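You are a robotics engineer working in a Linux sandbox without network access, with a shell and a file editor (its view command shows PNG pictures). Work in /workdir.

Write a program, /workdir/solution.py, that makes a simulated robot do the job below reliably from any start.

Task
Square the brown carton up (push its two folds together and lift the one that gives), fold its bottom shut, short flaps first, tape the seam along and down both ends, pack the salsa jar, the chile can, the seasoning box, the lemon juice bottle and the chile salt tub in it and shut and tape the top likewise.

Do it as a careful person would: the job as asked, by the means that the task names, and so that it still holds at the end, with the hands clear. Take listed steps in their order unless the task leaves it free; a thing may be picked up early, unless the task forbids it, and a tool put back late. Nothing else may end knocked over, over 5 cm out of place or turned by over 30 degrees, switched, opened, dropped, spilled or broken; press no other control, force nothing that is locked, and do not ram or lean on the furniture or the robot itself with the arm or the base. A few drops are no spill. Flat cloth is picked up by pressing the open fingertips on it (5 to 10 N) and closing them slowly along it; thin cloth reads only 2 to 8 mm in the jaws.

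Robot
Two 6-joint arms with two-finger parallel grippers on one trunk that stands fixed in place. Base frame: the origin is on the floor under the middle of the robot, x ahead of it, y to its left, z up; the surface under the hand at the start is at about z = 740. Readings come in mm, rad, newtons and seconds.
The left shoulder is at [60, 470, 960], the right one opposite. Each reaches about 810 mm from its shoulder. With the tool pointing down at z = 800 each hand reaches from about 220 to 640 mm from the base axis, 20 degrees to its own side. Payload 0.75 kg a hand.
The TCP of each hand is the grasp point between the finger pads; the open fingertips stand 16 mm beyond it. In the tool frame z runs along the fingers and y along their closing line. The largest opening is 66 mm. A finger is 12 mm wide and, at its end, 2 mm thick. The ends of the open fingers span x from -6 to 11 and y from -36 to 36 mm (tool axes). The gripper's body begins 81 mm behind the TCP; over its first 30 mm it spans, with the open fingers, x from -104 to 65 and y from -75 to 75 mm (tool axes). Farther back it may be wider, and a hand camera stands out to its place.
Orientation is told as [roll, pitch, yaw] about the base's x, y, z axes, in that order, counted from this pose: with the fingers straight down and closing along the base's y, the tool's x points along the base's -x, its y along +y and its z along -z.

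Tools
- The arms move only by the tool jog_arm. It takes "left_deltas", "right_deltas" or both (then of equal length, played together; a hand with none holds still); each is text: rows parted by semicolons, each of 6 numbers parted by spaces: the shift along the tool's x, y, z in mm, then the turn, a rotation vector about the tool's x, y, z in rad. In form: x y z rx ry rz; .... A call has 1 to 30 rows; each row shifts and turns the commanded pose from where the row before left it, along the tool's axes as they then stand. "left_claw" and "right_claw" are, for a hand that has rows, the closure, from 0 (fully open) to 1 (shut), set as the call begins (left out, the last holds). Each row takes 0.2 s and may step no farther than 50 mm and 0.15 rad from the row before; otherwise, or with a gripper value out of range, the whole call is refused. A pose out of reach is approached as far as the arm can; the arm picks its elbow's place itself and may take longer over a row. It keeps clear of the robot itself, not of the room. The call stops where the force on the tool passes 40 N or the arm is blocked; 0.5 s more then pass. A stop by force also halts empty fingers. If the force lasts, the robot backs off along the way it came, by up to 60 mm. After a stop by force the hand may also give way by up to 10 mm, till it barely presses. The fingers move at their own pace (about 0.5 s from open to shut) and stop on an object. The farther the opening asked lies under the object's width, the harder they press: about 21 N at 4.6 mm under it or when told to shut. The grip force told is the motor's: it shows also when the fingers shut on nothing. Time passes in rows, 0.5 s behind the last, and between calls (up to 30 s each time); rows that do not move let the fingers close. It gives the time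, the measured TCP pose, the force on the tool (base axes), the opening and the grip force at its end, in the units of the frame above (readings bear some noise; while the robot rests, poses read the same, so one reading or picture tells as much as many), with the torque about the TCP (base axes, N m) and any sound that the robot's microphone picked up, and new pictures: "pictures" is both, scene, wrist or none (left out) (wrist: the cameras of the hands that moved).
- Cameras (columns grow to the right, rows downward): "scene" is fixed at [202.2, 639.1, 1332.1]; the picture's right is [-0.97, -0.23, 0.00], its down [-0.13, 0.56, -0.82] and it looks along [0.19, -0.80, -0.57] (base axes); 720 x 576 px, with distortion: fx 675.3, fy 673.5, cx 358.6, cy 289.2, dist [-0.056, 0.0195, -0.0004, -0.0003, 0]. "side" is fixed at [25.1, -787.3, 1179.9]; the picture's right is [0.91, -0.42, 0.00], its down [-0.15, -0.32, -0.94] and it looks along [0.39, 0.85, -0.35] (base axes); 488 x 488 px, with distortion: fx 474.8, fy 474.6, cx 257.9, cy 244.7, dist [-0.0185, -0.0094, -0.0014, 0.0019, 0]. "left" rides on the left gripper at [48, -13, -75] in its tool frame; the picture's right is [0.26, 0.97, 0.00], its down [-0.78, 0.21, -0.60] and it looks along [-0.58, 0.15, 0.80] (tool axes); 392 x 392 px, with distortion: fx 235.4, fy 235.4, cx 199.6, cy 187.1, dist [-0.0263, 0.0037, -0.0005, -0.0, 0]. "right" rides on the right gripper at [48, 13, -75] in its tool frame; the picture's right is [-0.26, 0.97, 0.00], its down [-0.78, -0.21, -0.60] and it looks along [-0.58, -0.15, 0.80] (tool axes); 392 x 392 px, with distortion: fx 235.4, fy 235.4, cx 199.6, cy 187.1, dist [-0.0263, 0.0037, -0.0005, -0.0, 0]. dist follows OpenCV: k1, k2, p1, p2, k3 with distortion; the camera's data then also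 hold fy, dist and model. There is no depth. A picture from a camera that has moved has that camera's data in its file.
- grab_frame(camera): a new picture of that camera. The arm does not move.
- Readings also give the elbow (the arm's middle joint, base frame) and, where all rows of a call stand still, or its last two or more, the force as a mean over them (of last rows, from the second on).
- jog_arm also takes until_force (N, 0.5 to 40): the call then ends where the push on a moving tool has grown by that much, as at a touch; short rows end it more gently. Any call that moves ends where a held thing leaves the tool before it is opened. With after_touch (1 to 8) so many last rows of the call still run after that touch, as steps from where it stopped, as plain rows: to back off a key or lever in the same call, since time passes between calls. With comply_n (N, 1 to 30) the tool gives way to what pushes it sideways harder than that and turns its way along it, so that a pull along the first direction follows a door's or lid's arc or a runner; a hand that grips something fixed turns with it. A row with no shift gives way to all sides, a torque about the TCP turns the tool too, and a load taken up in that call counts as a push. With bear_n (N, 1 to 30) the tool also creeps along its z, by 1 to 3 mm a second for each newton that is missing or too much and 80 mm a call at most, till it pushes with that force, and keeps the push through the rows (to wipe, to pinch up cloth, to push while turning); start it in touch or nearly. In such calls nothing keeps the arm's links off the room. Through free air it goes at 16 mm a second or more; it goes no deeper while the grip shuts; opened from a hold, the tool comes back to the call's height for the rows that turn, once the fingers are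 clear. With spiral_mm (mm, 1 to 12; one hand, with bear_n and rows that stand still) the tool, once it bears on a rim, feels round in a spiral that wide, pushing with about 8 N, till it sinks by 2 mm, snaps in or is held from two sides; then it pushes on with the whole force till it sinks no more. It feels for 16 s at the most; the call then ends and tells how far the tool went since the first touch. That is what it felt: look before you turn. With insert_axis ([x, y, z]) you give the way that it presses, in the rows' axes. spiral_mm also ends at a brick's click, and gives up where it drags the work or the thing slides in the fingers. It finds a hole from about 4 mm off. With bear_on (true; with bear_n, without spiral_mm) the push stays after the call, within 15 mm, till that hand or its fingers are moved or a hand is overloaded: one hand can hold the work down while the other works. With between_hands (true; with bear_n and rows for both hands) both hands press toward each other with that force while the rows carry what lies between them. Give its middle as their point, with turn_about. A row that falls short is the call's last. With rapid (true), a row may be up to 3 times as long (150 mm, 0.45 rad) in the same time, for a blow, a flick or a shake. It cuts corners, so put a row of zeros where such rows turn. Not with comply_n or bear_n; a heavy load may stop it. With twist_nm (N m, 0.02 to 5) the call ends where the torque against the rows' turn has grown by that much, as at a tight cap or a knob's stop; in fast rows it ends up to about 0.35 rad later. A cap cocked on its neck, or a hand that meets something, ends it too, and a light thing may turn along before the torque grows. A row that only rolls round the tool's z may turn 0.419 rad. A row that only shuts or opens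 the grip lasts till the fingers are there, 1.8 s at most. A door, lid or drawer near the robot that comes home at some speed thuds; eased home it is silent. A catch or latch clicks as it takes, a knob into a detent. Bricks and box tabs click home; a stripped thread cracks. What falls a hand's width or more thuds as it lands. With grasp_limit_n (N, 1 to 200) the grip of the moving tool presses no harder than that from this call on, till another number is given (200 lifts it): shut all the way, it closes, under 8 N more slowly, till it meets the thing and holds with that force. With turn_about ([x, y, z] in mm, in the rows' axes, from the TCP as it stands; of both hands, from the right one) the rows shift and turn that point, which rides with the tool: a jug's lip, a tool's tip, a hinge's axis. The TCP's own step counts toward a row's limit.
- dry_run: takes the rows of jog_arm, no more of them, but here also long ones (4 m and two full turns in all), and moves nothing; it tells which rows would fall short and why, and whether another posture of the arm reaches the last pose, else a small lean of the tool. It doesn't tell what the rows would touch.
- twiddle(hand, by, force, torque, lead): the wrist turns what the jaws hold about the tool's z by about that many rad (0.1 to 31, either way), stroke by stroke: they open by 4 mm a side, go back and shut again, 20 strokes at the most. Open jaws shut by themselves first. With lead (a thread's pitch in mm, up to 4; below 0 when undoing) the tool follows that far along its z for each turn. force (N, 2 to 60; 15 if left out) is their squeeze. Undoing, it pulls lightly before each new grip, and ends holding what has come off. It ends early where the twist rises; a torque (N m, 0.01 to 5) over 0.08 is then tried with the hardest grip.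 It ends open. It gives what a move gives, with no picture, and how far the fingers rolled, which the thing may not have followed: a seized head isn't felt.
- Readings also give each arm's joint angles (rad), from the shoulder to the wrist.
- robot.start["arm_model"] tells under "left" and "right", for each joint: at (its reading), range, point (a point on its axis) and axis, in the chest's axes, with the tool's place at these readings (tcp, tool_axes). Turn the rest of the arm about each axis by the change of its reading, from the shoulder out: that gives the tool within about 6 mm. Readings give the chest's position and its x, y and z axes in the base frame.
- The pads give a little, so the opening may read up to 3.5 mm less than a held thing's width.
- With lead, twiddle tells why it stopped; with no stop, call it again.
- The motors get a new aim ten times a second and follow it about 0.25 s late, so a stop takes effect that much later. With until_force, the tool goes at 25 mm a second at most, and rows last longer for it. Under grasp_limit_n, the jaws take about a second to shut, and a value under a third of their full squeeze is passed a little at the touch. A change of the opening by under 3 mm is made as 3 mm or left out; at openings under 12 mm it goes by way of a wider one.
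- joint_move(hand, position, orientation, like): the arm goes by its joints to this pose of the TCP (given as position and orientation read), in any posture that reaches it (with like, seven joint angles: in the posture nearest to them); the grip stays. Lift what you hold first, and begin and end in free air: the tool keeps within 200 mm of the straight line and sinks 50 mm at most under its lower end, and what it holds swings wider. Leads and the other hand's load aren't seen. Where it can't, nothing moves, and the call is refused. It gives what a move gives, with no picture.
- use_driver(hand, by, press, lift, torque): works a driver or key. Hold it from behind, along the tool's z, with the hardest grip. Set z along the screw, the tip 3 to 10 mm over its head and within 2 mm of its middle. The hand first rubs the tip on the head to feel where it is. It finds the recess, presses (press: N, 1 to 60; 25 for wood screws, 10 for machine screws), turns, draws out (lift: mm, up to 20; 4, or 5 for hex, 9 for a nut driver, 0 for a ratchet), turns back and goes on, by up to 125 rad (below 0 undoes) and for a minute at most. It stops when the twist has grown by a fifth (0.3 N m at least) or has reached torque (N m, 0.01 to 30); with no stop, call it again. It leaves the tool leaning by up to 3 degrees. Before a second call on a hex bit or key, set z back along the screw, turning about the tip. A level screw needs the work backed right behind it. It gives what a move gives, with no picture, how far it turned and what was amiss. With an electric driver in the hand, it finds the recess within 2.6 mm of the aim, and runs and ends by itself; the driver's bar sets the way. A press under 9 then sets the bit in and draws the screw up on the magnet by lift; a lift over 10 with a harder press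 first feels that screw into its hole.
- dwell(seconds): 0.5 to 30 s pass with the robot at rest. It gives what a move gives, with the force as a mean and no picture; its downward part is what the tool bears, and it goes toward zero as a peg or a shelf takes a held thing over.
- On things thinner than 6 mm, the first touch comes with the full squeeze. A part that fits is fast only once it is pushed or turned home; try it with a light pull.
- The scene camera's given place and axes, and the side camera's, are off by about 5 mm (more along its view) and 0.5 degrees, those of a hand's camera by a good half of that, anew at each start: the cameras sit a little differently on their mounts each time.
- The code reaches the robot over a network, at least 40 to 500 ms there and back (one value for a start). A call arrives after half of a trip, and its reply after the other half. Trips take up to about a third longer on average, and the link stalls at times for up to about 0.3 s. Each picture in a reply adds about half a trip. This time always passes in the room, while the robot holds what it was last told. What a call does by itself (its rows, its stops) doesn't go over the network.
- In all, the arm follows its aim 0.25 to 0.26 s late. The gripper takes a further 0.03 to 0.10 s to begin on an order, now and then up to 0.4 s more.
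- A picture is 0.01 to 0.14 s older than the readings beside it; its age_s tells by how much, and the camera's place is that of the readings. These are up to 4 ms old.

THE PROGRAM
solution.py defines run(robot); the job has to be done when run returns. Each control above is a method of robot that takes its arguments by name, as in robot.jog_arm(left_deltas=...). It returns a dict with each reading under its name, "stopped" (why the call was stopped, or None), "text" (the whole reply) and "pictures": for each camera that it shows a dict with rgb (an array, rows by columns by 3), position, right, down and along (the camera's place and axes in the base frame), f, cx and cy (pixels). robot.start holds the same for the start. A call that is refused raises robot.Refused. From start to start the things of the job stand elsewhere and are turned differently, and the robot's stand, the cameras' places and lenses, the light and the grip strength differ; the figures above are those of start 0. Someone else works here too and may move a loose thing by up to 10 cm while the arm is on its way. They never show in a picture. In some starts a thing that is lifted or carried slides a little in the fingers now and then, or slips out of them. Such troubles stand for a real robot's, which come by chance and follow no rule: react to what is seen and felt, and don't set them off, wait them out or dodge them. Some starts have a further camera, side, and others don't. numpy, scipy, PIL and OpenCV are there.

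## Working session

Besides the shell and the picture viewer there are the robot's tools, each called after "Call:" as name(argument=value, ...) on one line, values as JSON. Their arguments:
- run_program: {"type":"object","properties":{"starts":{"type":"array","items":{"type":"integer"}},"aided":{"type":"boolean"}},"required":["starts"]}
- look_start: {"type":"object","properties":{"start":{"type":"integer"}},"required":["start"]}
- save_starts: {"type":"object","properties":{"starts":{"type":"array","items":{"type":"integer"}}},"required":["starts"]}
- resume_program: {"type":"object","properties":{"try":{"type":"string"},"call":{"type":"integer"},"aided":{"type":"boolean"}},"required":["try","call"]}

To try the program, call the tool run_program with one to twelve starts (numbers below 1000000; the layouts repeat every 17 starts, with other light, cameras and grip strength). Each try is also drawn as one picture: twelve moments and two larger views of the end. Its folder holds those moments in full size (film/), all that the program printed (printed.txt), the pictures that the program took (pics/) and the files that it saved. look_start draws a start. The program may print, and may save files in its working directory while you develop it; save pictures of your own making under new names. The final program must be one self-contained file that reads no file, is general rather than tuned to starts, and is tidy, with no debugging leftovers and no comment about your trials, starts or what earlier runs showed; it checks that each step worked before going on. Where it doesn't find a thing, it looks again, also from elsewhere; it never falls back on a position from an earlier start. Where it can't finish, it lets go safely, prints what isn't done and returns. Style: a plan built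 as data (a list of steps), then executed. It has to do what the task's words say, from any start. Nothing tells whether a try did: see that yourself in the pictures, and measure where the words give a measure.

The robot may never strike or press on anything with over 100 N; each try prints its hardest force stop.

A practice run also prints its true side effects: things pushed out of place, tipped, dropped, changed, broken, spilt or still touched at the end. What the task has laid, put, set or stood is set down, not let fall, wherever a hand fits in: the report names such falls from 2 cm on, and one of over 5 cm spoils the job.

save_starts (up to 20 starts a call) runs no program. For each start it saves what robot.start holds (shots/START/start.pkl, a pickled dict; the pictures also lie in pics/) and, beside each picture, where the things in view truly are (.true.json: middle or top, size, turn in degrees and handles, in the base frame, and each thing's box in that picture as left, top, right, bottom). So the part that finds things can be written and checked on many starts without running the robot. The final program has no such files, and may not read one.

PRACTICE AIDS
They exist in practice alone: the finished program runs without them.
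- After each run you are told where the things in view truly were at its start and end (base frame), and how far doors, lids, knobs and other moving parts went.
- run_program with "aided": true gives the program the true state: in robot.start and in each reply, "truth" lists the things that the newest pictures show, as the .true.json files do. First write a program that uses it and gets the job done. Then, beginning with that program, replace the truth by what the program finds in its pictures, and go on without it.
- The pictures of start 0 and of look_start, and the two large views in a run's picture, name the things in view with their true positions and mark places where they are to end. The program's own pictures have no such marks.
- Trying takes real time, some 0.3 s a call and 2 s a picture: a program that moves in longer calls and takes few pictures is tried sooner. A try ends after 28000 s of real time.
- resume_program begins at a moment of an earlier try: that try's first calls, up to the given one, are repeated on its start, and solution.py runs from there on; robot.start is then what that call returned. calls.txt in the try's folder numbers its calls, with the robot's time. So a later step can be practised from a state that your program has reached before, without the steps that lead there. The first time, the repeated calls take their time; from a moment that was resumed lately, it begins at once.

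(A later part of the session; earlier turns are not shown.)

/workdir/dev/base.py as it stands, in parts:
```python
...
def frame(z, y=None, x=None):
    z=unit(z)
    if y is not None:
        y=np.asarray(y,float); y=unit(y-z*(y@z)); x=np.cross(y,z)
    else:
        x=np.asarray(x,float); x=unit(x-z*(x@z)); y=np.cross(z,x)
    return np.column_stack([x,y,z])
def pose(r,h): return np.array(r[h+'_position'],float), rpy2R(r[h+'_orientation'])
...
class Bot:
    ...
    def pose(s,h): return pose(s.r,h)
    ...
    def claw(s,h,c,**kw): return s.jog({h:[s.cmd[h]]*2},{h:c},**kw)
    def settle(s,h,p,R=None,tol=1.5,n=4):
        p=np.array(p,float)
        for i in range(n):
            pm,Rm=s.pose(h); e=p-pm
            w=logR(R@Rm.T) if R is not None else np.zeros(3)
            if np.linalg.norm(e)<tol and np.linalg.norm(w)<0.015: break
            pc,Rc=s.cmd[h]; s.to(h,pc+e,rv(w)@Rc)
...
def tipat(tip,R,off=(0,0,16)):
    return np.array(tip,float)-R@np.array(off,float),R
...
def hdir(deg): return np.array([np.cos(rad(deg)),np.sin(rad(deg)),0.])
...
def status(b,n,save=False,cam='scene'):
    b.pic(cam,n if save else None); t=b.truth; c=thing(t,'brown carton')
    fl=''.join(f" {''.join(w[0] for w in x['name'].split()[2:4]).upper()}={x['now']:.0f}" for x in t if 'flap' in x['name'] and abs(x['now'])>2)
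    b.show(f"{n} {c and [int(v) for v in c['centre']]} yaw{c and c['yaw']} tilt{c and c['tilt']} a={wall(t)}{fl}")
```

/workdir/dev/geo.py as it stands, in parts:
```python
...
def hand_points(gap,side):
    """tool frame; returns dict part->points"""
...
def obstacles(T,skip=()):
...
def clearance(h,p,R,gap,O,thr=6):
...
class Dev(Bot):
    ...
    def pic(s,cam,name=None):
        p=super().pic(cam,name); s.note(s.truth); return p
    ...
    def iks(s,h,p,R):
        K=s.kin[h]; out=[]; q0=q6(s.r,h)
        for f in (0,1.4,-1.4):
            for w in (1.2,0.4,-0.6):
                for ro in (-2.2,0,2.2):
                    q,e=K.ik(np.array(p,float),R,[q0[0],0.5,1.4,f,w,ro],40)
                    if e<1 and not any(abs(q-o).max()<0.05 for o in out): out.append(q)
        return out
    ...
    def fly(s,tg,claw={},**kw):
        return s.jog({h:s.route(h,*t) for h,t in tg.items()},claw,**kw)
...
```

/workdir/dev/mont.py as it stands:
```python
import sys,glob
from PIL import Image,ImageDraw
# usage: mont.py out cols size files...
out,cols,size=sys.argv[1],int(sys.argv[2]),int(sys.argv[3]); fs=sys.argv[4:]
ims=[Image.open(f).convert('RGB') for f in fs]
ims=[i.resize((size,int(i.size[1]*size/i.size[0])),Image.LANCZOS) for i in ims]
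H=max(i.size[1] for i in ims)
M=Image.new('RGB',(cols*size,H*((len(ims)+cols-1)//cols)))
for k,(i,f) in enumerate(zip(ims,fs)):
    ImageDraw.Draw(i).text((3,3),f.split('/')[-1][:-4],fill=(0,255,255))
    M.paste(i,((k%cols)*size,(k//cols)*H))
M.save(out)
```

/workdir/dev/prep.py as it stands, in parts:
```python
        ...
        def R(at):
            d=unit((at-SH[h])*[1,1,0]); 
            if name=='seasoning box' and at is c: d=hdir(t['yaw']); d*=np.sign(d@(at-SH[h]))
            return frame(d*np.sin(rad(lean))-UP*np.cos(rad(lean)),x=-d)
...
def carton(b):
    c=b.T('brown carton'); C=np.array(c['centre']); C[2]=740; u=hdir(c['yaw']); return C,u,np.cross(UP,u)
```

Call:
run_program(starts=[7], aided=true)

```text
start 7: the program ran to its end; ended at 126 s after 76 calls; force stops 0; side effects: kit carton back top is still touched; kit salsa is still touched; kit chiles is still touched; kit mix is still touched; kit juice is still touched; kit salt is still touched; picture: runs/031_start7/film.png
truly, at the start (base frame, mm): brown carton middle [315.0, 75.0, 742.0], turned -90.0 degrees; salsa jar middle [417.0, 287.0, 778.0], turned 28.0 degrees; brown carton inside top [268.0, 75.0, 813.0], turned -90.0 degrees; chile can middle [499.0, 32.0, 770.0], turned 83.0 degrees; seasoning box middle [526.0, 219.0, 779.0], turned 67.0 degrees; lemon juice bottle middle [474.0, -83.0, 782.0], turned -48.0 degrees; chile salt tub middle [490.0, -160.0, 781.0], turned -90.0 degrees; brown carton back wall middle [315.0, -65.0, 751.0], turned to 178.0 degrees (shut 90.0, open 0.0); brown carton back top flap middle [404.0, -65.0, 751.0], turned to 0.0 degrees (shut 90.0, open 0.0); brown carton back bottom flap middle [226.0, -65.0, 751.0], turned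 to 0.0 degrees (shut 90.0, open 0.0); red tape gun middle [356.0, -283.0, 769.0], turned 5.0 degrees; brown carton front top flap middle [404.0, 75.0, 742.0], turned to 0.0 degrees (shut 90.0, open 0.0); brown carton left wall middle [315.0, 110.0, 748.0], turned to 2.0 degrees (shut 90.0, open 0.0); brown carton left top flap middle [400.0, 110.0, 748.0], turned to 0.0 degrees (shut 90.0, open 0.0); brown carton front bottom flap middle [226.0, 75.0, 742.0], turned to 0.0 degrees (shut 90.0, open 0.0); brown carton left bottom flap middle [230.0, 110.0, 748.0], turned to 0.0 degrees (shut 90.0, open 0.0)
truly, at the end (base frame, mm): brown carton middle [337.0, 67.0, 742.0], turned -97.0 degrees; salsa jar middle [60.0, 243.0, 871.0], turned -35.0 degrees; brown carton inside top [290.0, 72.0, 814.0], turned -97.0 degrees; chile can middle [97.0, 63.0, 863.0], turned 43.0 degrees; seasoning box middle [21.0, 145.0, 872.0], turned 85.0 degrees; lemon juice bottle middle [75.0, -116.0, 875.0], turned -1.0 degrees; chile salt tub middle [67.0, -231.0, 874.0], turned -34.0 degrees; brown carton front top flap middle [425.0, 56.0, 742.0], turned to 0.0 degrees (shut 90.0, open 0.0); brown carton right wall middle [317.0, -107.0, 744.0], turned to 2.0 degrees (shut 90.0, open 0.0); brown carton right top flap middle [401.0, -117.0, 744.0], turned to -0.0 degrees (shut 90.0, open 0.0); brown carton left top flap middle [426.0, 92.0, 748.0], turned to 0.4 degrees (shut 90.0, open 0.0); red tape gun middle [356.0, -283.0, 769.0], turned 5.0 degrees; brown carton back top flap middle [409.0, -83.0, 750.0], turned to 0.5 degrees (shut 90.0, open 0.0); brown carton back wall middle [321.0, -72.0, 751.0], turned to 178.0 degrees (shut 90.0, open 0.0); brown carton left wall middle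 [341.0, 102.0, 748.0], turned to 2.0 degrees (shut 90.0, open 0.0); brown carton back bottom flap middle [232.0, -62.0, 751.0], turned to 0.0 degrees (shut 90.0, open 0.0)
truly, parts that move: brown carton back wall turns from 90 (shut) to 0 (open) degrees: 178 at the start, 178 to 178 on the way, 178 at the end; brown carton back top flap turns from 90 (shut) to 0 (open) degrees: 0 at the start, 0 to 0.5 on the way, 0.5 at the end; brown carton back bottom flap turns from 90 (shut) to 0 (open) degrees: 0 at the start, 0 to 0 on the way, 0 at the end; brown carton front top flap turns from 90 (shut) to 0 (open) degrees: 0 at the start, 0 to 0 on the way, 0 at the end; brown carton left wall turns from 90 (shut) to 0 (open) degrees: 2 at the start, 2 to 2 on the way, 2 at the end; brown carton left top flap turns from 90 (shut) to 0 (open) degrees: 0 at the start, 0 to 0.5 on the way, 0.4 at the end; brown carton front bottom flap turns from 90 (shut) to 0 (open) degrees: 0 at the start, 0 to 0 on the way, 0 at the end; brown carton left bottom flap turns from 90 (shut) to 0 (open) degrees: 0 at the start, 0 to 0 on the way, 0 at the end
s [315, 75, 742] yaw-90.0 tilt0 a=2.0 t=103.7 | l p=[329. 280. 979.] d=[ 1. -0.  1.] F=[-1.  1.  0.] g=65.9 | r p=[ 326. -201.  982.] d=[ 4.  1. -2.] F=[-7. -8. -3.] g=65.7
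a [315, 75, 742] yaw-90.0 tilt0 a=2.0 t=111.3 | l p=[416.  65. 781.] d=[-1.  1. -3.] F=[-6.  6.  8.] g=65.7 | r p=[ 344. -180.  758.] d=[-4.  5. -5.] F=[ -8. -12.  10.] g=65.4
[-33.8   1.3   5. ]
b0 [319, 64, 742] yaw-92.0 tilt0 a=2.0 t=114.2 | l p=[421.  50. 780.] d=[-6. -4. -5.] F=[-7.  8.  7.] g=65.8 | r p=[ 344. -179.  758.] d=[-4.  4. -5.] F=[-5. -8.  7.] g=65.7
[-18.4   5.8   4.9]
b1 [320, 64, 742] yaw-93.0 tilt0 a=2.0 t=116.7 | l p=[422.  34. 781.] d=[-7. -3. -6.] F=[-6.  8.  8.] g=65.7 | r p=[ 345. -178.  758.] d=[-5.  4. -5.] F=[-4. -8.  8.] g=65.5
[-2.3  6.9  5.6]
b2 [321, 64, 742] yaw-93.0 tilt0 a=2.0 t=119.0 | l p=[422.  22. 781.] d=[-7. -3. -6.] F=[-6.  7.  9.] g=65.7 | r p=[ 345. -178.  758.] d=[-5.  3. -4.] F=[-4. -8. 10.] g=65.4
[9.3 7.4 5.7]
b3 [322, 64, 742] yaw-93.0 tilt0 a=2.0 t=121.6 | l p=[424.  12. 780.] d=[-9. -6. -5.] F=[-9. 11. 11.] g=65.8 | r p=[ 345. -178.  758.] d=[-5.  3. -4.] F=[-5. -7.  7.] g=65.4
[19.6  8.5  4.7]
b4 [337, 67, 742] yaw-97.0 tilt0 a=2.0 t=124.0 | l p=[436.   8. 780.] d=[-21. -17.  -5.] F=[-10.  19.  13.] g=65.9 | r p=[ 345. -179.  757.] d=[-5.  4. -4.] F=[-4. -7.  8.] g=65.2
[23.5 21.1  4.6]
```

```bash
cd /workdir
sed -n '58,68p' runs/031_start7/calls.txt
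cat > solution.py <<'E'
import sys; sys.path.insert(0,'/workdir/dev')
from prep import *
def run(robot):
    b=Dev(robot)
    st=lambda n,s=False: status(b,n,s)
    st('s'); C,u,v=carton(b)
    S=C+12*u+123*v
    lean=52; yaw=40
    dh=-v*np.cos(rad(yaw))+u*np.sin(rad(yaw)); side=np.cross(UP,dh)
    RL=frame(dh*np.sin(rad(lean))-UP*np.cos(rad(lean)),x=-side)
    low=np.array([6*np.sign(RL[:,0]@-v),34*np.sign(-RL[2,1]),16.])
    at=lambda dv,z: tipat(S-dv*v+z*UP,RL,low)
    D=frame(-UP*np.cos(rad(15))-v*np.sin(rad(15)),x=-v)
    P=C+12*u-123*v
    b.fly({'right':tipat(P-14*v+60*UP,D,(-6,0,16))},{'right':0}); b.to('right',*tipat(P-14*v-4*UP,D,(-6,0,16)),step=10); b.by('right',10*v,step=5)
    b.fly({'left':at(-25,120)},{'left':0}); b.to('left',*at(-25,30)); b.to('left',*at(-25,-10),step=8); st('a',True)
    def tip(): p,R=b.pose('left'); d=p+R@low-S; return np.array([d@u,-d@v,d[2]]).round(1)
    z0=tip()[2]; print(tip())
    for k in range(5):
        e=z0+9-tip()[2]
        if abs(e)<1: break
        b.by('left',(0,0,e),step=5); print(tip())
    for k in range(4):
        b.by('left',-11*v,step=4); st(f'b{k}',True); print(tip())
    b.by('left',(0,0,-10),step=3); st('c',True); print(tip())
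    for k in range(4):
        b.by('left',-12*v,step=4); st(f'd{k}',True); print(tip())
    b.pic('left','L'); b.pic('side','S')
E
python3 dev/fake.py 031 103.3 2>&1 | grep -v '^\[' | cut -c1-200
```

```text
58 100.4 s jog_arm
59 103.7 s jog_arm
60 104.0 s grab_frame
61 107.5 s jog_arm
62 109.8 s jog_arm
63 111.3 s jog_arm
64 111.8 s grab_frame
65 114.2 s jog_arm
66 114.6 s grab_frame
67 116.7 s jog_arm
68 117.1 s grab_frame
s   COLL right {('platform', 'finger'): -1}
  COLL right {('platform', 'finger'): -4, ('platform', 'cam'): -5}
  COLL right {('platform', 'cam'): -4}
  IK left 11 [ 0.55  1.22  0.17  0.9   1.9  -0.12]
  IK left 175 [0.55 1.22 0.03 0.99 2.05 0.11]
  IK left 224 [0.55 1.22 0.03 1.04 2.1  0.2 ]
a [  0. -25. -10.]
  IK left 218 [0.55 1.22 0.03 1.03 2.09 0.18]
  IK left 228 [0.56 1.22 0.03 1.1  2.15 0.32]
b0 [  0. -14.  -1.]
  IK left 243 [0.57 1.22 0.03 1.16 2.19 0.45]
b1 [ 0. -3. -1.]
  IK left 256 [0.58 1.22 0.03 1.22 2.2  0.57]
b2 [ 0.  8. -1.]
  IK left 269 [0.59 1.22 0.03 1.27 2.2  0.68]
b3 [ 0. 19. -1.]
  IK left 280 [0.59 1.22 0.03 1.28 2.2  0.69]
c [  0.  19. -11.]
  IK left 294 [0.6  1.22 0.03 1.33 2.2  0.8 ]
d0 [  0.  31. -11.]
  IK left 307 [0.61 1.22 0.03 1.38 2.2  0.9 ]
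d1 [  0.  43. -11.]
  IK left 319 [0.63 1.22 0.03 1.43 2.2  0.99]
d2 [  0.  55. -11.]
  IK left 331 [0.64 1.22 0.03 1.47 2.2  1.08]
d3 [  0.  67. -11.]
```

```bash
cd /workdir; cat > /tmp/t.py <<'E'
import sys; sys.path.insert(0,'/workdir/dev'); sys.argv=['x']
from prep import *
st=pickle.load(open('/workdir/shots/7/start.pkl','rb'))
class F: start=st
b=Dev(F); O=obstacles({})
for lean in (45,50,55):
  for az in (20,35,45,55,65):
    dh=hdir(-az); side=np.cross(UP,dh); o=[]
    for sg in (1,-1):
        R=frame(dh*np.sin(rad(lean))-UP*np.cos(rad(lean)),x=-side*sg); low=np.array([0,34*np.sign(-R[2,1]),16.])
        for x in range(170,360,5):
            p,_=tipat((x,60,740),R,low)
            if not clearance('left',p,R,66,{'p':O['platform']},8): break
        o.append((x,[q.round(1).tolist() for q in b.iks('left',p,R)][:1], round((p+hand_points(66,'left')['rail']@R.T)[:,2].min()-740)))
    print(lean,az,o)
E
python3 /tmp/t.py
```

```text
45 20 [(280, [[1.3, 0.6, 2.0, -1.5, 0.6, -2.4]], 31), (305, [[1.2, 0.6, 1.9, -1.5, 0.6, 0.7]], 31)]
45 35 [(275, [[1.3, 0.6, 2.1, -1.9, 0.5, -2.2]], 31), (315, [[1.2, 0.6, 2.0, -2.0, 0.4, 0.9]], 31)]
45 45 [(265, [[1.2, 0.5, 2.1, -2.3, 0.4, -2.1]], 31), (320, [[1.1, 0.6, 2.0, 0.7, -0.3, -2.0]], 31)]
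45 55 [(255, [[1.2, 0.5, 2.2, -2.7, 0.4, -1.8]], 31), (320, [[1.0, 0.6, 2.1, 0.2, -0.3, -1.7]], 31)]
45 65 [(250, [[1.1, 0.5, 2.2, 0.0, -0.4, 1.6]], 31), (315, [[1.0, 0.6, 2.1, -0.4, -0.3, -1.3]], 31)]
50 20 [(290, [[1.3, 0.6, 2.0, -1.7, 0.7, -2.3]], 23), (320, [[1.2, 0.6, 2.0, -1.7, 0.6, 0.8]], 23)]
50 35 [(285, [[1.3, 0.6, 2.1, -2.1, 0.6, -2.1]], 23), (330, [[1.1, 0.6, 2.0, -2.2, 0.5, 1.1]], 23)]
50 45 [(280, [[1.2, 0.6, 2.2, -2.5, 0.5, -1.9]], 23), (335, [[1.1, 0.6, 2.1, 0.5, -0.4, -1.9]], 23)]
50 55 [(270, [[1.2, 0.6, 2.2, -2.8, 0.5, -1.7]], 23), (330, [[1.0, 0.6, 2.1, 0.1, -0.4, -1.6]], 23)]
50 65 [(260, [[1.1, 0.5, 2.2, -0.0, -0.5, 1.6]], 23), (325, [[0.9, 0.6, 2.1, -0.4, -0.4, -1.4]], 23)]
55 20 [(310, [[1.3, 0.7, 2.0, -1.8, 0.8, -2.1]], 15), (325, [[1.3, 0.7, 2.0, -1.8, 0.7, 1.0]], 15)]
55 35 [(305, [[1.2, 0.6, 2.1, -2.3, 0.7, -1.9]], 15), (335, [[1.1, 0.6, 2.1, -2.3, 0.6, 1.2]], 15)]
55 45 [(295, [[1.2, 0.6, 2.2, -2.6, 0.6, -1.8]], 15), (340, [[1.1, 0.6, 2.1, 0.4, -0.6, -1.8]], 15)]
55 55 [(280, [[1.1, 0.6, 2.2, -2.9, 0.6, -1.7]], 15), (335, [[1.0, 0.6, 2.1, 0.0, -0.6, -1.6]], 15)]
55 65 [(265, [[1.1, 0.6, 2.3, -0.1, -0.7, 1.6]], 15), (325, [[0.9, 0.6, 2.1, -0.3, -0.6, -1.4]], 15)]
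```

```bash
cd /workdir; cat > solution.py <<'E'
import sys; sys.path.insert(0,'/workdir/dev')
from prep import *
def run(robot):
    b=Dev(robot)
    st=lambda n,s=False: status(b,n,s)
    st('s'); C,u,v=carton(b); h='left'
    S=C+33*u-68*v
    R=frame(-UP,x=-v)
    b.fly({h:tipat(S+40*UP,R)},{h:1}); b.settle(h,*tipat(S+28*UP,R)); b.pic(h,'L0')
    def tip(): p,Q=b.pose(h); d=p+Q@[0,0,16]-S; return np.array([d@u,d@v,d[2]]).round(1)
    b.by(h,(0,0,-30),step=5); st('a',True); print(tip()); b.pic(h,'L1')
    for k,d in enumerate((5,5,-14,-6,10)):
        b.by(h,d*u,step=3); st(f'b{k}'); print(tip())
    b.pic(h,'L2')
    b.by(h,(0,0,6),step=3); print(tip()); b.claw(h,0.7); st('open'); print(tip(),b.r['left_gripper_force']); b.pic(h,'L3')
    for k in range(5):
        b.by(h,(0,0,12),step=4); st(f'c{k}',True); print(tip(),b.r['left_gripper_force'])
    b.pic('side','S')
E
python3 dev/fake.py 031 103.7 2>&1 | grep -v '\[' | cut -c1-200
```

```text
(no output)
```

Call:
resume_program(try="031_start7", call=59, aided=true)

```text
start 7: the program ran to its end; ended at 143 s after 36 calls; force stops 0; side effects: kit salsa is still touched; kit chiles is still touched; kit mix is still touched; kit juice is still touched; kit salt is still touched; picture: runs/032_start7/film.png
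truly, at the start (base frame, mm): brown carton middle [315.0, 75.0, 742.0], turned -90.0 degrees; salsa jar middle [417.0, 287.0, 778.0], turned 28.0 degrees; brown carton inside top [268.0, 75.0, 813.0], turned -90.0 degrees; chile can middle [499.0, 32.0, 770.0], turned 83.0 degrees; seasoning box middle [526.0, 219.0, 779.0], turned 67.0 degrees; lemon juice bottle middle [474.0, -83.0, 782.0], turned -48.0 degrees; chile salt tub middle [490.0, -160.0, 781.0], turned -90.0 degrees; brown carton back wall middle [315.0, -65.0, 751.0], turned to 178.0 degrees (shut 90.0, open 0.0); brown carton back top flap middle [404.0, -65.0, 751.0], turned to 0.0 degrees (shut 90.0, open 0.0); brown carton back bottom flap middle [226.0, -65.0, 751.0], turned to 0.0 degrees (shut 90.0, open 0.0); red tape gun middle [356.0, -283.0, 769.0], turned 5.0 degrees; brown carton front top flap middle [404.0, 75.0, 742.0], turned to 0.0 degrees (shut 90.0, open 0.0); brown carton left wall middle [315.0, 110.0, 748.0], turned to 2.0 degrees (shut 90.0, open 0.0); brown carton left top flap middle [400.0, 110.0, 748.0], turned to 0.0 degrees (shut 90.0, open 0.0); brown carton front bottom flap middle [226.0, 75.0, 742.0], turned to 0.0 degrees (shut 90.0, open 0.0); brown carton left bottom flap middle [230.0, 110.0, 748.0], turned to 0.0 degrees (shut 90.0, open 0.0)
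truly, at the end (base frame, mm): brown carton middle [316.0, 72.0, 742.0], turned -89.0 degrees; salsa jar middle [61.0, 243.0, 871.0], turned -35.0 degrees; brown carton inside top [268.0, 72.0, 813.0], turned -89.0 degrees; chile can middle [97.0, 63.0, 863.0], turned 43.0 degrees; seasoning box middle [22.0, 145.0, 872.0], turned 85.0 degrees; lemon juice bottle middle [75.0, -116.0, 875.0], turned -1.0 degrees; chile salt tub middle [67.0, -231.0, 874.0], turned -34.0 degrees; brown carton front bottom flap middle [227.0, 71.0, 742.0], turned to 0.0 degrees (shut 90.0, open 0.0); brown carton left bottom flap middle [230.0, 106.0, 748.0], turned to 0.4 degrees (shut 90.0, open 0.0); brown carton left wall middle [315.0, 107.0, 748.0], turned to 2.0 degrees (shut 90.0, open 0.0); brown carton back bottom flap middle [228.0, -69.0, 750.0], turned to 0.2 degrees (shut 90.0, open 0.0); brown carton back wall middle [317.0, -68.0, 751.0], turned to 178.0 degrees (shut 90.0, open 0.0); brown carton front top flap middle [404.0, 73.0, 742.0], turned to 0.0 degrees (shut 90.0, open 0.0); brown carton left top flap middle [400.0, 108.0, 748.0], turned to 0.0 degrees (shut 90.0, open 0.0); brown carton right wall middle [318.0, -103.0, 744.0], turned to 2.0 degrees (shut 90.0, open 0.0); brown carton back top flap middle [406.0, -67.0, 751.0], turned to 0.0 degrees (shut 90.0, open 0.0)
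truly, parts that move: brown carton back wall turns from 90 (shut) to 0 (open) degrees: 178 at the start, 178 to 178 on the way, 178 at the end; brown carton back top flap turns from 90 (shut) to 0 (open) degrees: 0 at the start, 0 to 0 on the way, 0 at the end; brown carton back bottom flap turns from 90 (shut) to 0 (open) degrees: 0 at the start, 0 to 0.2 on the way, 0.2 at the end; brown carton front top flap turns from 90 (shut) to 0 (open) degrees: 0 at the start, 0 to 0 on the way, 0 at the end; brown carton left wall turns from 90 (shut) to 0 (open) degrees: 2 at the start, 2 to 2 on the way, 2 at the end; brown carton left top flap turns from 90 (shut) to 0 (open) degrees: 0 at the start, 0 to 0 on the way, 0 at the end; brown carton front bottom flap turns from 90 (shut) to 0 (open) degrees: 0 at the start, 0 to 0 on the way, 0 at the end; brown carton left bottom flap turns from 90 (shut) to 0 (open) degrees: 0 at the start, 0 to 0.4 on the way, 0.4 at the end
 75, 742] yaw-90.0 tilt0 a=2.0 t=103.7 | l p=[329. 280. 979.] d=[ 1. -0.  1.] F=[-0. -0.  1.] g=65.9 | r p=[ 326. -201.  982.] d=[ 4.  1. -2.] F=[-6. -6. -4.] g=65.7
a [315, 75, 742] yaw-90.0 tilt0 a=2.0 t=113.7 | l p=[246.  40. 766.] d=[-2.  0. -5.] F=[-2.  6.  9.] g=0.0 | r p=[ 327. -200.  982.] d=[ 3.  0. -2.] F=[-4. -3. -1.] g=65.7
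[ 2.6 -1.1 10.1]
b0 [316, 72, 742] yaw-90.0 tilt0 a=2.0 t=116.4 | l p=[247.  36. 766.] d=[-4. -2. -5.] F=[-5. 12.  8.] g=0.0 | r p=[ 327. -200.  982.] d=[ 3.  0. -2.] F=[-3. -3. -1.] g=65.7
[ 5.7  0.5 10.1]
b1 [317, 69, 742] yaw-90.0 tilt0 a=2.0 t=118.2 | l p=[248.  32. 766.] d=[-5. -3. -5.] F=[-5. 12. 10.] g=0.0 | r p=[ 328. -200.  982.] d=[ 2.  0. -2.] F=[-2. -2. -1.] g=65.7
[ 9.7  1.4 10. ]
b2 [317, 70, 742] yaw-90.0 tilt0 a=2.0 t=120.6 | l p=[247.  35. 766.] d=[-4.  9. -5.] F=[  5. -13.   5.] g=0.0 | r p=[ 328. -200.  982.] d=[ 2.  0. -2.] F=[-3. -3. -0.] g=65.7
[ 7.7  0.6 10.4]
b3 [316, 76, 742] yaw-90.0 tilt0 a=2.0 t=122.6 | l p=[246.  41. 766.] d=[-2.  9. -5.] F=[  4. -14.   5.] g=0.0 | r p=[ 328. -200.  982.] d=[ 2.  0. -2.] F=[-2. -3. -0.] g=65.7
[ 1.5 -0.9 10.3]
b4 [316, 76, 742] yaw-90.0 tilt0 a=2.0 t=125.1 | l p=[247.  41. 766.] d=[-3. -1. -5.] F=[-5. 12. 11.] g=0.0 | r p=[ 328. -200.  982.] d=[ 2.  0. -2.] F=[-2. -1.  0.] g=65.7
[ 1.7 -0.2  9.9]
[ 1.8 -0.2 10. ]
open [316, 72, 742] yaw-89.0 tilt0 a=2.0 t=129.2 | l p=[245.  42. 766.] d=[-1. -2.  1.] F=[-3.  8.  2.] g=20.0 | r p=[ 328. -200.  982.] d=[ 2.  0. -2.] F=[-2. -2.  0.] g=65.7
[ 0.1 -1.9 10.4] 0.0
c0 [316, 72, 742] yaw-89.0 tilt0 a=2.0 t=131.9 | l p=[244.  45. 767.] d=[-0. -5. 12.] F=[ 2. -4. -6.] g=20.0 | r p=[ 328. -200.  982.] d=[ 2.  0. -2.] F=[-2. -1.  0.] g=65.7
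[-3.2 -3.1 11.1] 0.1
c1 [316, 72, 742] yaw-89.0 tilt0 a=2.0 t=134.2 | l p=[244.  45. 778.] d=[ 0. -5. 13.] F=[ 0. -1. -8.] g=20.0 | r p=[ 328. -200.  982.] d=[ 2.  0. -2.] F=[-0. -1.  1.] g=65.7
[-3.  -3.6 21.7] 0.1
c2 [316, 72, 742] yaw-89.0 tilt0 a=2.0 t=136.5 | l p=[244.  44. 790.] d=[ 0. -5. 13.] F=[ 2. -3. -7.] g=20.0 | r p=[ 328. -200.  982.] d=[ 2.  0. -2.] F=[-0. -2.  0.] g=65.7
[-2.6 -3.6 34. ] 0.0
c3 [316, 72, 742] yaw-89.0 tilt0 a=2.0 t=138.8 | l p=[243.  45. 801.] d=[ 1. -5. 14.] F=[-0. -0. -6.] g=20.0 | r p=[ 328. -200.  982.] d=[ 2.  0. -2.] F=[-0. -1.  0.] g=65.7
[-2.8 -4.  45.2] 0.2
c4 [316, 72, 742] yaw-89.0 tilt0 a=2.0 t=141.1 | l p=[242.  45. 813.] d=[ 1. -5. 14.] F=[ 1. -1. -7.] g=20.0 | r p=[ 328. -200.  982.] d=[ 2.  0. -2.] F=[-0. -1. -1.] g=65.7
[-3.  -4.8 57.3] 0.2
```

```bash
cd /workdir; r=runs/032_start7; python3 dev/mont.py pics/m.png 2 600 $r/L0.png $r/L1.png $r/L2.png $r/L3.png
```

```text
(no output)
```

View /workdir/pics/m.png

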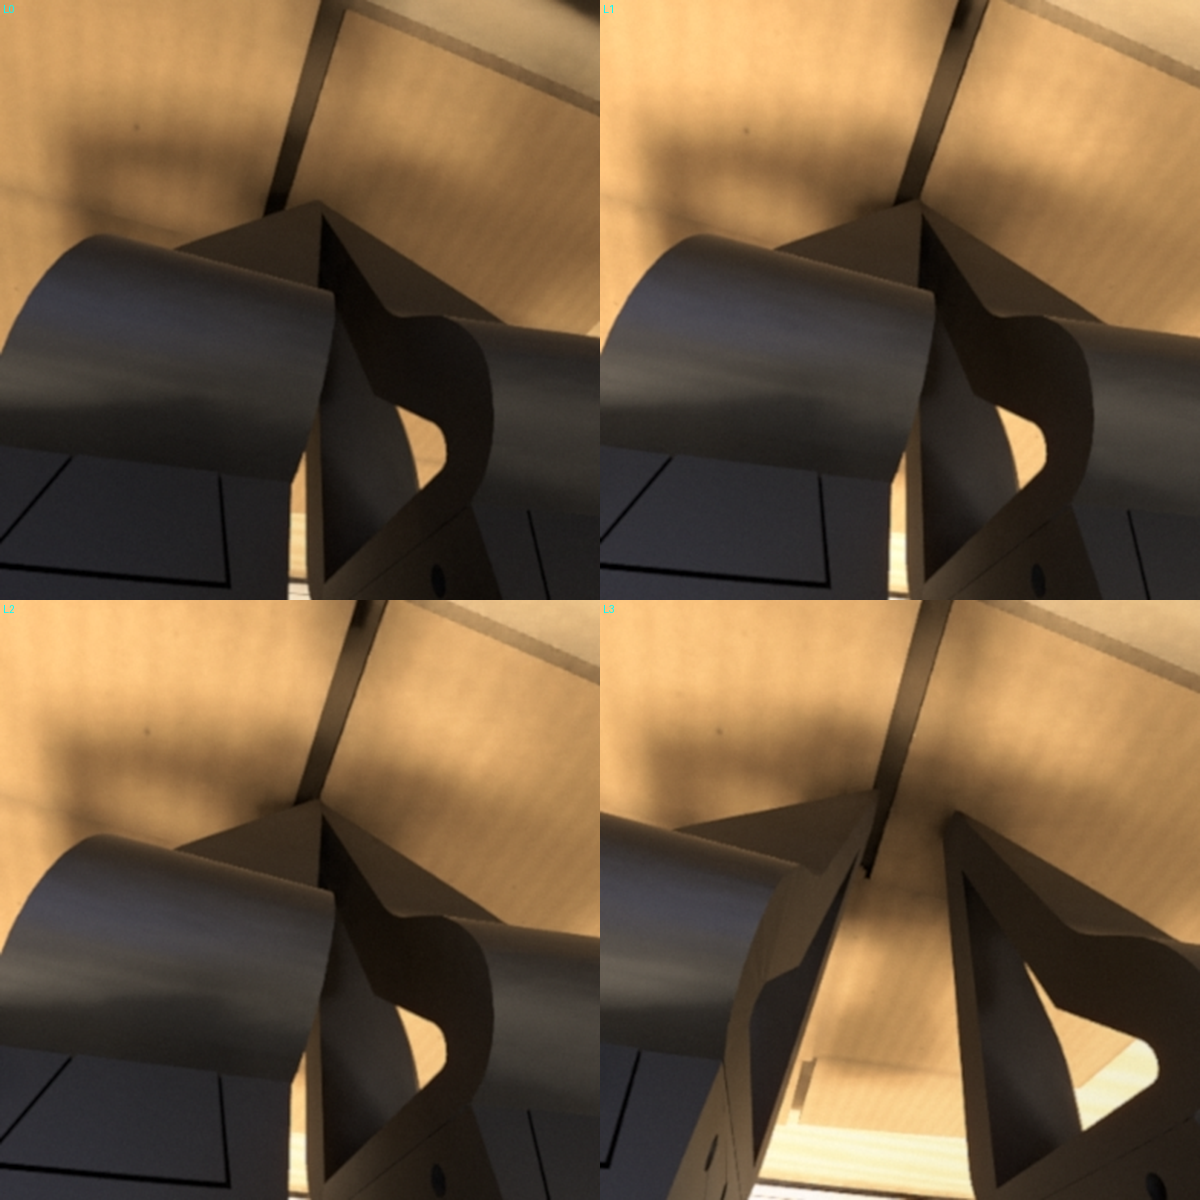

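```bash
cd /workdir; cat > solution.py <<'E'
import sys; sys.path.insert(0,'/workdir/dev')
from prep import *
def run(robot):
    b=Dev(robot)
    st=lambda n,s=False: status(b,n,s)
    st('s'); C,u,v=carton(b); h='left'
    S=C+37.5*u-68*v
    R=frame(-UP,x=-v)
    b.fly({h:tipat(S+40*UP,R)},{h:1}); b.settle(h,*tipat(S+28*UP,R))
    def tip(): p,Q=b.pose(h); d=p+Q@[0,0,16]-S; return np.array([d@u,d@v,d[2]]).round(1)
    b.by(h,(0,0,-30),step=5); st('a',True); print(tip()); b.pic(h,'L1')
    b.by(h,(0,0,5),step=3); print(tip()); b.claw(h,0.6); st('open'); print(tip(),b.r['left_gripper_force']); b.pic(h,'L3')
    for k in range(5):
        b.by(h,(0,0,14),step=4); st(f'c{k}',True); print(tip(),b.r['left_gripper_force'])
    b.pic('side','S')
E
```

```text
(no output)
```

Call:
resume_program(try="031_start7", call=59, aided=true)

```text
start 7: the program ran to its end; ended at 137 s after 24 calls; force stops 0; side effects: kit salsa is still touched; kit chiles is still touched; kit mix is still touched; kit juice is still touched; kit salt is still touched; picture: runs/033_start7/film.png
truly, at the start (base frame, mm): brown carton middle [315.0, 75.0, 742.0], turned -90.0 degrees; salsa jar middle [417.0, 287.0, 778.0], turned 28.0 degrees; brown carton inside top [268.0, 75.0, 813.0], turned -90.0 degrees; chile can middle [499.0, 32.0, 770.0], turned 83.0 degrees; seasoning box middle [526.0, 219.0, 779.0], turned 67.0 degrees; lemon juice bottle middle [474.0, -83.0, 782.0], turned -48.0 degrees; chile salt tub middle [490.0, -160.0, 781.0], turned -90.0 degrees; brown carton back wall middle [315.0, -65.0, 751.0], turned to 178.0 degrees (shut 90.0, open 0.0); brown carton back top flap middle [404.0, -65.0, 751.0], turned to 0.0 degrees (shut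 90.0, open 0.0); brown carton back bottom flap middle [226.0, -65.0, 751.0], turned to 0.0 degrees (shut 90.0, open 0.0); red tape gun middle [356.0, -283.0, 769.0], turned 5.0 degrees; brown carton front top flap middle [404.0, 75.0, 742.0], turned to 0.0 degrees (shut 90.0, open 0.0); brown carton left wall middle [315.0, 110.0, 748.0], turned to 2.0 degrees (shut 90.0, open 0.0); brown carton left top flap middle [400.0, 110.0, 748.0], turned to 0.0 degrees (shut 90.0, open 0.0); brown carton front bottom flap middle [226.0, 75.0, 742.0], turned to 0.0 degrees (shut 90.0, open 0.0); brown carton left bottom flap middle [230.0, 110.0, 748.0], turned to 0.0 degrees (shut 90.0, open 0.0)
truly, at the end (base frame, mm): brown carton middle [314.0, 91.0, 742.0], turned -92.0 degrees; salsa jar middle [61.0, 243.0, 871.0], turned -35.0 degrees; brown carton inside top [267.0, 92.0, 814.0], turned -92.0 degrees; chile can middle [97.0, 63.0, 863.0], turned 43.0 degrees; seasoning box middle [22.0, 145.0, 872.0], turned 85.0 degrees; lemon juice bottle middle [75.0, -116.0, 875.0], turned -1.0 degrees; chile salt tub middle [67.0, -231.0, 874.0], turned -34.0 degrees; brown carton front bottom flap middle [226.0, 94.0, 742.0], turned to -0.0 degrees (shut 90.0, open 0.0); brown carton left bottom flap middle [231.0, 129.0, 749.0], turned to -1.0 degrees (shut 90.0, open 0.0); brown carton back bottom flap middle [221.0, -46.0, 750.0], turned to 0.5 degrees (shut 90.0, open 0.0); brown carton left wall middle [316.0, 126.0, 748.0], turned to 2.0 degrees (shut 90.0, open 0.0); brown carton back wall middle [309.0, -49.0, 751.0], turned to 178.0 degrees (shut 90.0, open 0.0); brown carton right wall middle [308.0, -84.0, 744.0], turned to 2.0 degrees (shut 90.0, open 0.0);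 brown carton front top flap middle [403.0, 88.0, 742.0], turned to 0.0 degrees (shut 90.0, open 0.0); brown carton left top flap middle [401.0, 123.0, 748.0], turned to 0.0 degrees (shut 90.0, open 0.0); brown carton back top flap middle [398.0, -52.0, 751.0], turned to 0.0 degrees (shut 90.0, open 0.0)
truly, parts that move: brown carton back wall turns from 90 (shut) to 0 (open) degrees: 178 at the start, 177.5 to 178 on the way, 178 at the end; brown carton back top flap turns from 90 (shut) to 0 (open) degrees: 0 at the start, 0 to 0 on the way, 0 at the end; brown carton back bottom flap turns from 90 (shut) to 0 (open) degrees: 0 at the start, -0.7 to 0.5 on the way, 0.5 at the end; brown carton front top flap turns from 90 (shut) to 0 (open) degrees: 0 at the start, 0 to 0 on the way, 0 at the end; brown carton left wall turns from 90 (shut) to 0 (open) degrees: 2 at the start, 2 to 2.5 on the way, 2 at the end; brown carton left top flap turns from 90 (shut) to 0 (open) degrees: 0 at the start, 0 to 0 on the way, 0 at the end; brown carton front bottom flap turns from 90 (shut) to 0 (open) degrees: 0 at the start, 0 to 0 on the way, -0 at the end; brown carton left bottom flap turns from 90 (shut) to 0 (open) degrees: 0 at the start, -1 to 0.1 on the way, -1 at the end
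s [315, 75, 742] yaw-90.0 tilt0 a=2.0 t=103.7 | l p=[329. 280. 979.] d=[ 1. -0.  1.] F=[-0. -0.  1.] g=65.9 | r p=[ 326. -201.  982.] d=[ 4.  1. -2.] F=[-6. -6. -4.] g=65.7
a [315, 75, 742] yaw-90.0 tilt0 a=2.0 t=113.1 | l p=[248.  36. 765.] d=[-2.  1. -4.] F=[-1.  1.  4.] g=0.0 | r p=[ 327. -200.  982.] d=[ 3.  0. -2.] F=[-4. -4. -2.] g=65.7
[1.5 1.2 8.8]
[-0.2  0.8  8.2]
open [315, 77, 742] yaw-90.0 tilt0 a=2.0 t=122.2 | l p=[248.  38. 764.] d=[-2. -1.  2.] F=[ 0. -1. -1.] g=2.4 | r p=[ 328. -200.  982.] d=[ 2.  0. -2.] F=[-3. -3. -1.] g=65.7
[-0.2  0.7  8.4] 0.0
c0 [313, 80, 746] yaw-90.0 tilt3 a=2.5 t=125.2 | l p=[246.  41. 769.] d=[-0. -4. 12.] F=[ 2. -5. -8.] g=2.5 | r p=[ 328. -200.  983.] d=[ 2.  0. -3.] F=[-2. -2. -1.] g=65.7
[-3.9 -1.1 12.6] 0.1
c1 [314, 91, 742] yaw-92.0 tilt0 a=2.0 t=127.8 | l p=[246.  42. 781.] d=[ 0. -5. 13.] F=[ 0. -4. -7.] g=26.0 | r p=[ 328. -200.  983.] d=[ 2.  0. -3.] F=[-1. -2.  0.] g=65.7
[-4.7 -1.6 24.9] 0.0
c2 [314, 91, 742] yaw-92.0 tilt0 a=2.0 t=130.2 | l p=[246.  42. 794.] d=[ 0. -5. 14.] F=[ 0. -1. -8.] g=26.0 | r p=[ 328. -200.  982.] d=[ 2.  0. -2.] F=[-2. -2.  0.] g=65.7
[-4.6 -1.4 38. ] 0.1
c3 [314, 91, 742] yaw-92.0 tilt0 a=2.0 t=132.6 | l p=[246.  42. 808.] d=[ 0. -5. 15.] F=[ 0. -2. -8.] g=26.0 | r p=[ 328. -200.  982.] d=[ 2.  0. -2.] F=[-1. -2.  1.] g=65.7
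[-4.6 -1.6 51.6] 0.0
c4 [314, 91, 742] yaw-92.0 tilt0 a=2.0 t=135.0 | l p=[246.  41. 822.] d=[ 0. -4. 14.] F=[ 1. -2. -7.] g=26.0 | r p=[ 328. -200.  982.] d=[ 2.  0. -2.] F=[-1. -2. -0.] g=65.7
[-3.5 -1.6 66.2] 0.1
```

```bash
cd /workdir
cat runs/019_start7/solution.py; cut -c1-150 runs/019_start7/printed.txt | sed 's/ | r p.*//' | tail -32
```

```text
import sys; sys.path.insert(0,'/workdir/dev')
from geo import *
def run(robot):
    b=Dev(robot)
    st=lambda n,s=True: status(b,n,s)
    def fr():
        c=b.T('brown carton'); C=np.array(c['centre']); C[2]=740; u=hdir(c['yaw']); return C,u,np.cross(UP,u)
    st('s'); C,u,v=fr(); oR=(2,-33,16)
    def RR(lean): return frame(-u*np.sin(rad(lean))-UP*np.cos(rad(lean)),x=-v)
    RL=frame(-v*np.sin(rad(25))+0.2*u-UP*np.cos(rad(25)),x=-u)
    tip=C+120*v-20*u+4*UP; CR=C+105*u; off=30*v
    b.go({'left':tipat(tip+120*UP,RL),'right':tipat(CR+off+155*u+70*UP,RR(20),oR)},{'left':1})
    b.go({'left':tipat(tip+15*UP,RL),'right':tipat(CR+off+155*u+15*UP,RR(20),oR)},step=15)
    for d in (0,3,6):
        b.to('left',*tipat(tip+d*v+16*UP,RL))
        b.settle('left',*tipat(tip+d*v+11*UP,RL),tol=1)
        b.by('left',(0,0,-20),step=5); p,R=b.pose('left'); e=p+16*R[:,2]-tip; print('tip',e)
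        if e[2]<-3: break
    b.to('right',*tipat(CR+off+153*u-2*UP,RR(25),oR),step=5); st('a0')
    b.to('right',*tipat(CR+off+130*u+2*UP,RR(25),oR),step=4); st('a1')
    def arc(a,r=128): return tipat(CR+off+4*UP+r*(u*np.cos(rad(a))+UP*np.sin(rad(a))),RR(min(25+a,60)),oR)
    for k,a in enumerate([8,18,28,38]):
        b.to('right',*arc(a),step=5); st(f'b{k}')
    for k,a in enumerate([25,12]):
        b.to('right',*arc(a),step=8); st(f'c{k}')
    b.by('left',(10,0,40),step=10); st('c2')
    b.by('left',(0,0,80)); C,u,v=fr(); CR=C+105*u; LF=C-105*u; off=0*v
    RL=frame(u*np.sin(rad(30))-UP*np.cos(rad(30)),x=-u)
    b.to('left',*tipat(LF-14*u+100*UP,RL),claw=0)
    b.to('left',*tipat(LF-14*u+12*UP,RL),step=20)
    b.to('left',*tipat(LF-4*u-2*UP,RL),step=5); st('d')
    b.to('right',*arc(12,120),step=8); st('e')
    for k,a in enumerate([25,45,65,85]):
        b.to('right',*arc(a,122),step=8); st(f'f{k}')
    for k,a in enumerate([70,50,30]):
        b.to('right',*arc(a),step=8); st(f'g{k}')
s [305, 91, 742] yaw-89.0 tilt0 a=2.0 t=28.8 | l p=[301.  96. 824.] d=[ 1. -2. 13.] F=[ 1. -1. -6.] g=65.9
tip [ 0.41 -1.07 -4.67]
  COLL right {('roll', 'finger'): -1, ('roll', 'rail'): -1}
a0 [305, 91, 742] yaw-89.0 tilt0 a=2.0 t=44.1 | l p=[432. 115. 754.] d=[-1.  1. -6.] F=[-9.  7.  9.] g=0.0
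a1 [306, 92, 742] yaw-89.0 tilt0 a=2.3 t=46.9 | l p=[433. 116. 754.] d=[-2.  0. -6.] F=[-6.  6.  8.] g=0.0
b0 [309, 100, 742] yaw-91.0 tilt0 a=6.6 t=49.5 | l p=[437. 120. 753.] d=[-6. -4. -6.] F=[-6.  7. 10.] g=0.0
b1 [309, 102, 746] yaw-92.0 tilt2 a=16.6 t=52.1 | l p=[437. 120. 753.] d=[-6. -4. -6.] F=[-5.  7.  9.] g=0.0
b2 [303, 112, 758] yaw-91.0 tilt9 a=7.5 t=54.7 | l p=[433. 116. 752.] d=[-3.  1. -4.] F=[-1.  2.  4.] g=0.0
b3 [302, 120, 763] yaw-91.0 tilt12 a=7.5 t=57.4 | l p=[433. 116. 751.] d=[-2.  1. -4.] F=[-2.  3.  4.] g=0.0
c0 [302, 117, 755] yaw-91.0 tilt7 a=7.5 t=59.8 | l p=[433. 116. 751.] d=[-2.  1. -3.] F=[-2.  2.  4.] g=0.0
c1 [301, 116, 742] yaw-90.0 tilt0 a=2.1 t=62.4 | l p=[433. 116. 750.] d=[-2.  1. -3.] F=[-2.  2.  5.] g=0.0
c2 [299, 116, 742] yaw-89.0 tilt0 a=2.1 t=65.0 | l p=[435. 118. 773.] d=[ 6. -2. 14.] F=[ 1.  0. -6.] g=0.0
d [299, 116, 742] yaw-89.0 tilt0 a=2.1 t=72.7 | l p=[297. 232. 756.] d=[-0.  1. -4.] F=[-4.  5.  8.] g=65.7
e [299, 115, 742] yaw-89.0 tilt0 a=2.1 t=75.7 | l p=[298. 232. 756.] d=[-1.  1. -4.] F=[-5.  5.  9.] g=65.8
f0 [299, 115, 742] yaw-89.0 tilt0 a=2.1 t=78.2 | l p=[298. 231. 756.] d=[-1.  2. -4.] F=[-4.  4.  8.] g=65.8
f1 [300, 115, 742] yaw-89.0 tilt0 a=2.1 t=80.8 | l p=[298. 231. 756.] d=[-1.  2. -4.] F=[-3.  3.  8.] g=65.8
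f2 [300, 115, 742] yaw-89.0 tilt0 a=2.1 t=83.7 | l p=[298. 231. 756.] d=[-2.  2. -4.] F=[-3.  4.  8.] g=65.8
f3 [300, 115, 742] yaw-89.0 tilt0 a=2.1 t=86.4 | l p=[299. 231. 756.] d=[-2.  2. -4.] F=[-4.  4.  8.] g=65.8
g0 [300, 114, 742] yaw-89.0 tilt0 a=2.1 t=89.2 | l p=[299. 231. 756.] d=[-2.  2. -4.] F=[-3.  3.  8.] g=65.8
g1 [300, 114, 742] yaw-89.0 tilt0 a=2.1 t=92.0 | l p=[299. 231. 756.] d=[-2.  2. -4.] F=[-3.  2.  7.] g=65.8
g2 [300, 114, 742] yaw-89.0 tilt0 a=2.1 t=94.9 | l p=[299. 231. 756.] d=[-2.  2. -4.] F=[-3.  2.  8.] g=65.8
```

```bash
cd /workdir; cut -c1-230 runs/025_start7/printed.txt | head -14; cut -c1-100 runs/015_start7/printed.txt | tail -14
```

```text
a [324, 116, 742] yaw-96.0 tilt0 a=10.7 t=53.8 | l p=[518. 346. 875.] d=[ 6.  2. 12.] F=[ 2. -1. -6.] g=65.9 | r p=[ 359. -117.  866.] d=[ 1. -1.  1.] F=[ 2.  1. -2.] g=65.9
c [324, 116, 742] yaw-96.0 tilt0 a=10.7 t=63.0 | l p=[345. 241. 754.] d=[ -9. -11.  -3.] F=[-3. 12. 10.] g=65.9 | r p=[ 274. -132.  770.] d=[-1.  1. -3.] F=[-6. -6.  3.] g=65.9
d0 [324, 119, 742] yaw-96.0 tilt0 a=11.7 t=65.6 | l p=[342. 236. 754.] d=[-6. -5. -3.] F=[-3.  6.  7.] g=65.9 | r p=[ 274. -124.  784.] d=[0. 4. 7.] F=[-0.  0. -9.] g=65.9
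d1 [326, 119, 742] yaw-96.0 tilt0 a=19.8 t=68.0 | l p=[342. 235. 753.] d=[-6. -4. -3.] F=[-2.  6.  6.] g=65.9 | r p=[ 277. -118.  804.] d=[-2.  8.  9.] F=[ 0. -4. -9.] g=65.9
d2 [328, 119, 742] yaw-94.0 tilt0 a=32.4 t=70.7 | l p=[342. 236. 753.] d=[-6. -5. -3.] F=[-2.  7.  8.] g=65.9 | r p=[ 283. -102.  832.] d=[-6. 14. 10.] F=[ -1. -10.  -5.] g=65.9
d3 [330, 120, 742] yaw-94.0 tilt0 a=50.2 t=73.4 | l p=[343. 238. 753.] d=[-7. -8. -3.] F=[-1. 10.  9.] g=65.9 | r p=[288. -73. 864.] d=[-8. 14. -0.] F=[ -6. -19.  12.] g=65.9
d4 [330, 119, 742] yaw-94.0 tilt0 a=71.2 t=76.0 | l p=[344. 239. 753.] d=[-8. -8. -3.] F=[-1.  9.  8.] g=65.8 | r p=[289. -30. 885.] d=[-5.  4. -7.] F=[ -6. -14.   6.] g=65.9
d5 [330, 118, 742] yaw-94.0 tilt0 a=88.0 t=78.7 | l p=[344. 239. 753.] d=[-8. -8. -3.] F=[-0.  9.  8.] g=65.7 | r p=[292.   9. 893.] d=[ -4.   2. -10.] F=[ -5. -11.   5.] g=65.9
e0 [329, 117, 742] yaw-95.0 tilt0 a=68.4 t=81.7 | l p=[343. 237. 753.] d=[-7. -7. -3.] F=[-0.  8.  7.] g=65.9 | r p=[283. -39. 866.] d=[-0.  1.  8.] F=[ 7. 12. -4.] g=65.9
e1 [327, 116, 742] yaw-95.0 tilt0 a=50.1 t=84.6 | l p=[342. 234. 753.] d=[-6. -4. -3.] F=[-1.  5.  7.] g=65.9 | r p=[278. -79. 845.] d=[-0.  0.  5.] F=[ 7. 10. -4.] g=65.9
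f [327, 116, 742] yaw-95.0 tilt0 a=36.4 t=87.5 | l p=[341. 234. 754.] d=[-5. -3. -3.] F=[-2.  4.  6.] g=65.9 | r p=[ 278. -129.  846.] d=[ 0. -0.  4.] F=[ 6.  9. -4.] g=65.9
g [327, 115, 742] yaw-95.0 tilt0 a=36.1 t=87.5 | l p=[341. 234. 754.] d=[-5. -3. -3.] F=[-2.  4.  6.] g=65.9 | r p=[ 278. -129.  846.] d=[ 0. -0.  4.] F=[ 6.  9. -4.] g=65.9
a1 [317.0, 77.0, 742.0] yaw-90.0 tilt0 a=2.0 t=15.8 | l p=[445. 101. 753.] d=[ -6.  -1. -11.] F=[-0.
b0 [321.0, 83.0, 742.0] yaw-91.0 tilt0 a=2.2 t=18.2 | l p=[449. 105. 753.] d=[-10.  -5. -11.] F=[ 1.
b1 [321.0, 85.0, 742.0] yaw-92.0 tilt0 a=5.6 t=21.0 | l p=[450. 106. 753.] d=[-10.  -6. -11.] F=[ 0.
b2 [323.0, 89.0, 742.0] yaw-92.0 tilt1 a=13.9 t=23.5 | l p=[452. 109. 753.] d=[-13.  -9. -12.] F=[ 2
b3 [326.0, 93.0, 743.0] yaw-93.0 tilt2 a=24.8 t=26.3 | l p=[455. 111. 753.] d=[-15. -11. -11.] F=[ 1
b4 [326.0, 94.0, 743.0] yaw-93.0 tilt1 a=34.1 t=29.4 | l p=[455. 112. 753.] d=[-16. -11. -11.] F=[ 2
c0 [324.0, 116.0, 742.0] yaw-96.0 tilt0 a=10.7 t=32.0 | l p=[470.  99. 772.] d=[-0.  1. -0.] F=[-19.
c1 [325.0, 113.0, 742.0] yaw-97.0 tilt0 a=4.7 t=41.0 | l p=[318. 200. 763.] d=[-1. -1. -5.] F=[-5.  
d0 [325.0, 112.0, 742.0] yaw-97.0 tilt0 a=4.7 t=43.3 | l p=[318. 200. 763.] d=[-1. -1. -5.] F=[-5.  
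d1 [326.0, 112.0, 742.0] yaw-97.0 tilt0 a=4.7 t=45.5 | l p=[318. 199. 763.] d=[-1. -0. -5.] F=[-4.  
d2 [326.0, 112.0, 742.0] yaw-97.0 tilt0 a=4.7 t=47.8 | l p=[318. 199. 763.] d=[-1.  0. -5.] F=[-4.  
d3 [326.0, 112.0, 742.0] yaw-97.0 tilt0 a=4.7 t=50.0 | l p=[318. 199. 763.] d=[-2.  0. -5.] F=[-3.  
e [326.0, 112.0, 742.0] yaw-97.0 tilt0 a=4.7 t=53.0 | l p=[319. 199. 763.] d=[-2.  0. -5.] F=[-4.  4
f [326.0, 111.0, 742.0] yaw-97.0 tilt0 a=4.7 t=53.0 | l p=[319. 199. 763.] d=[-2.  0. -5.] F=[-4.  4
```

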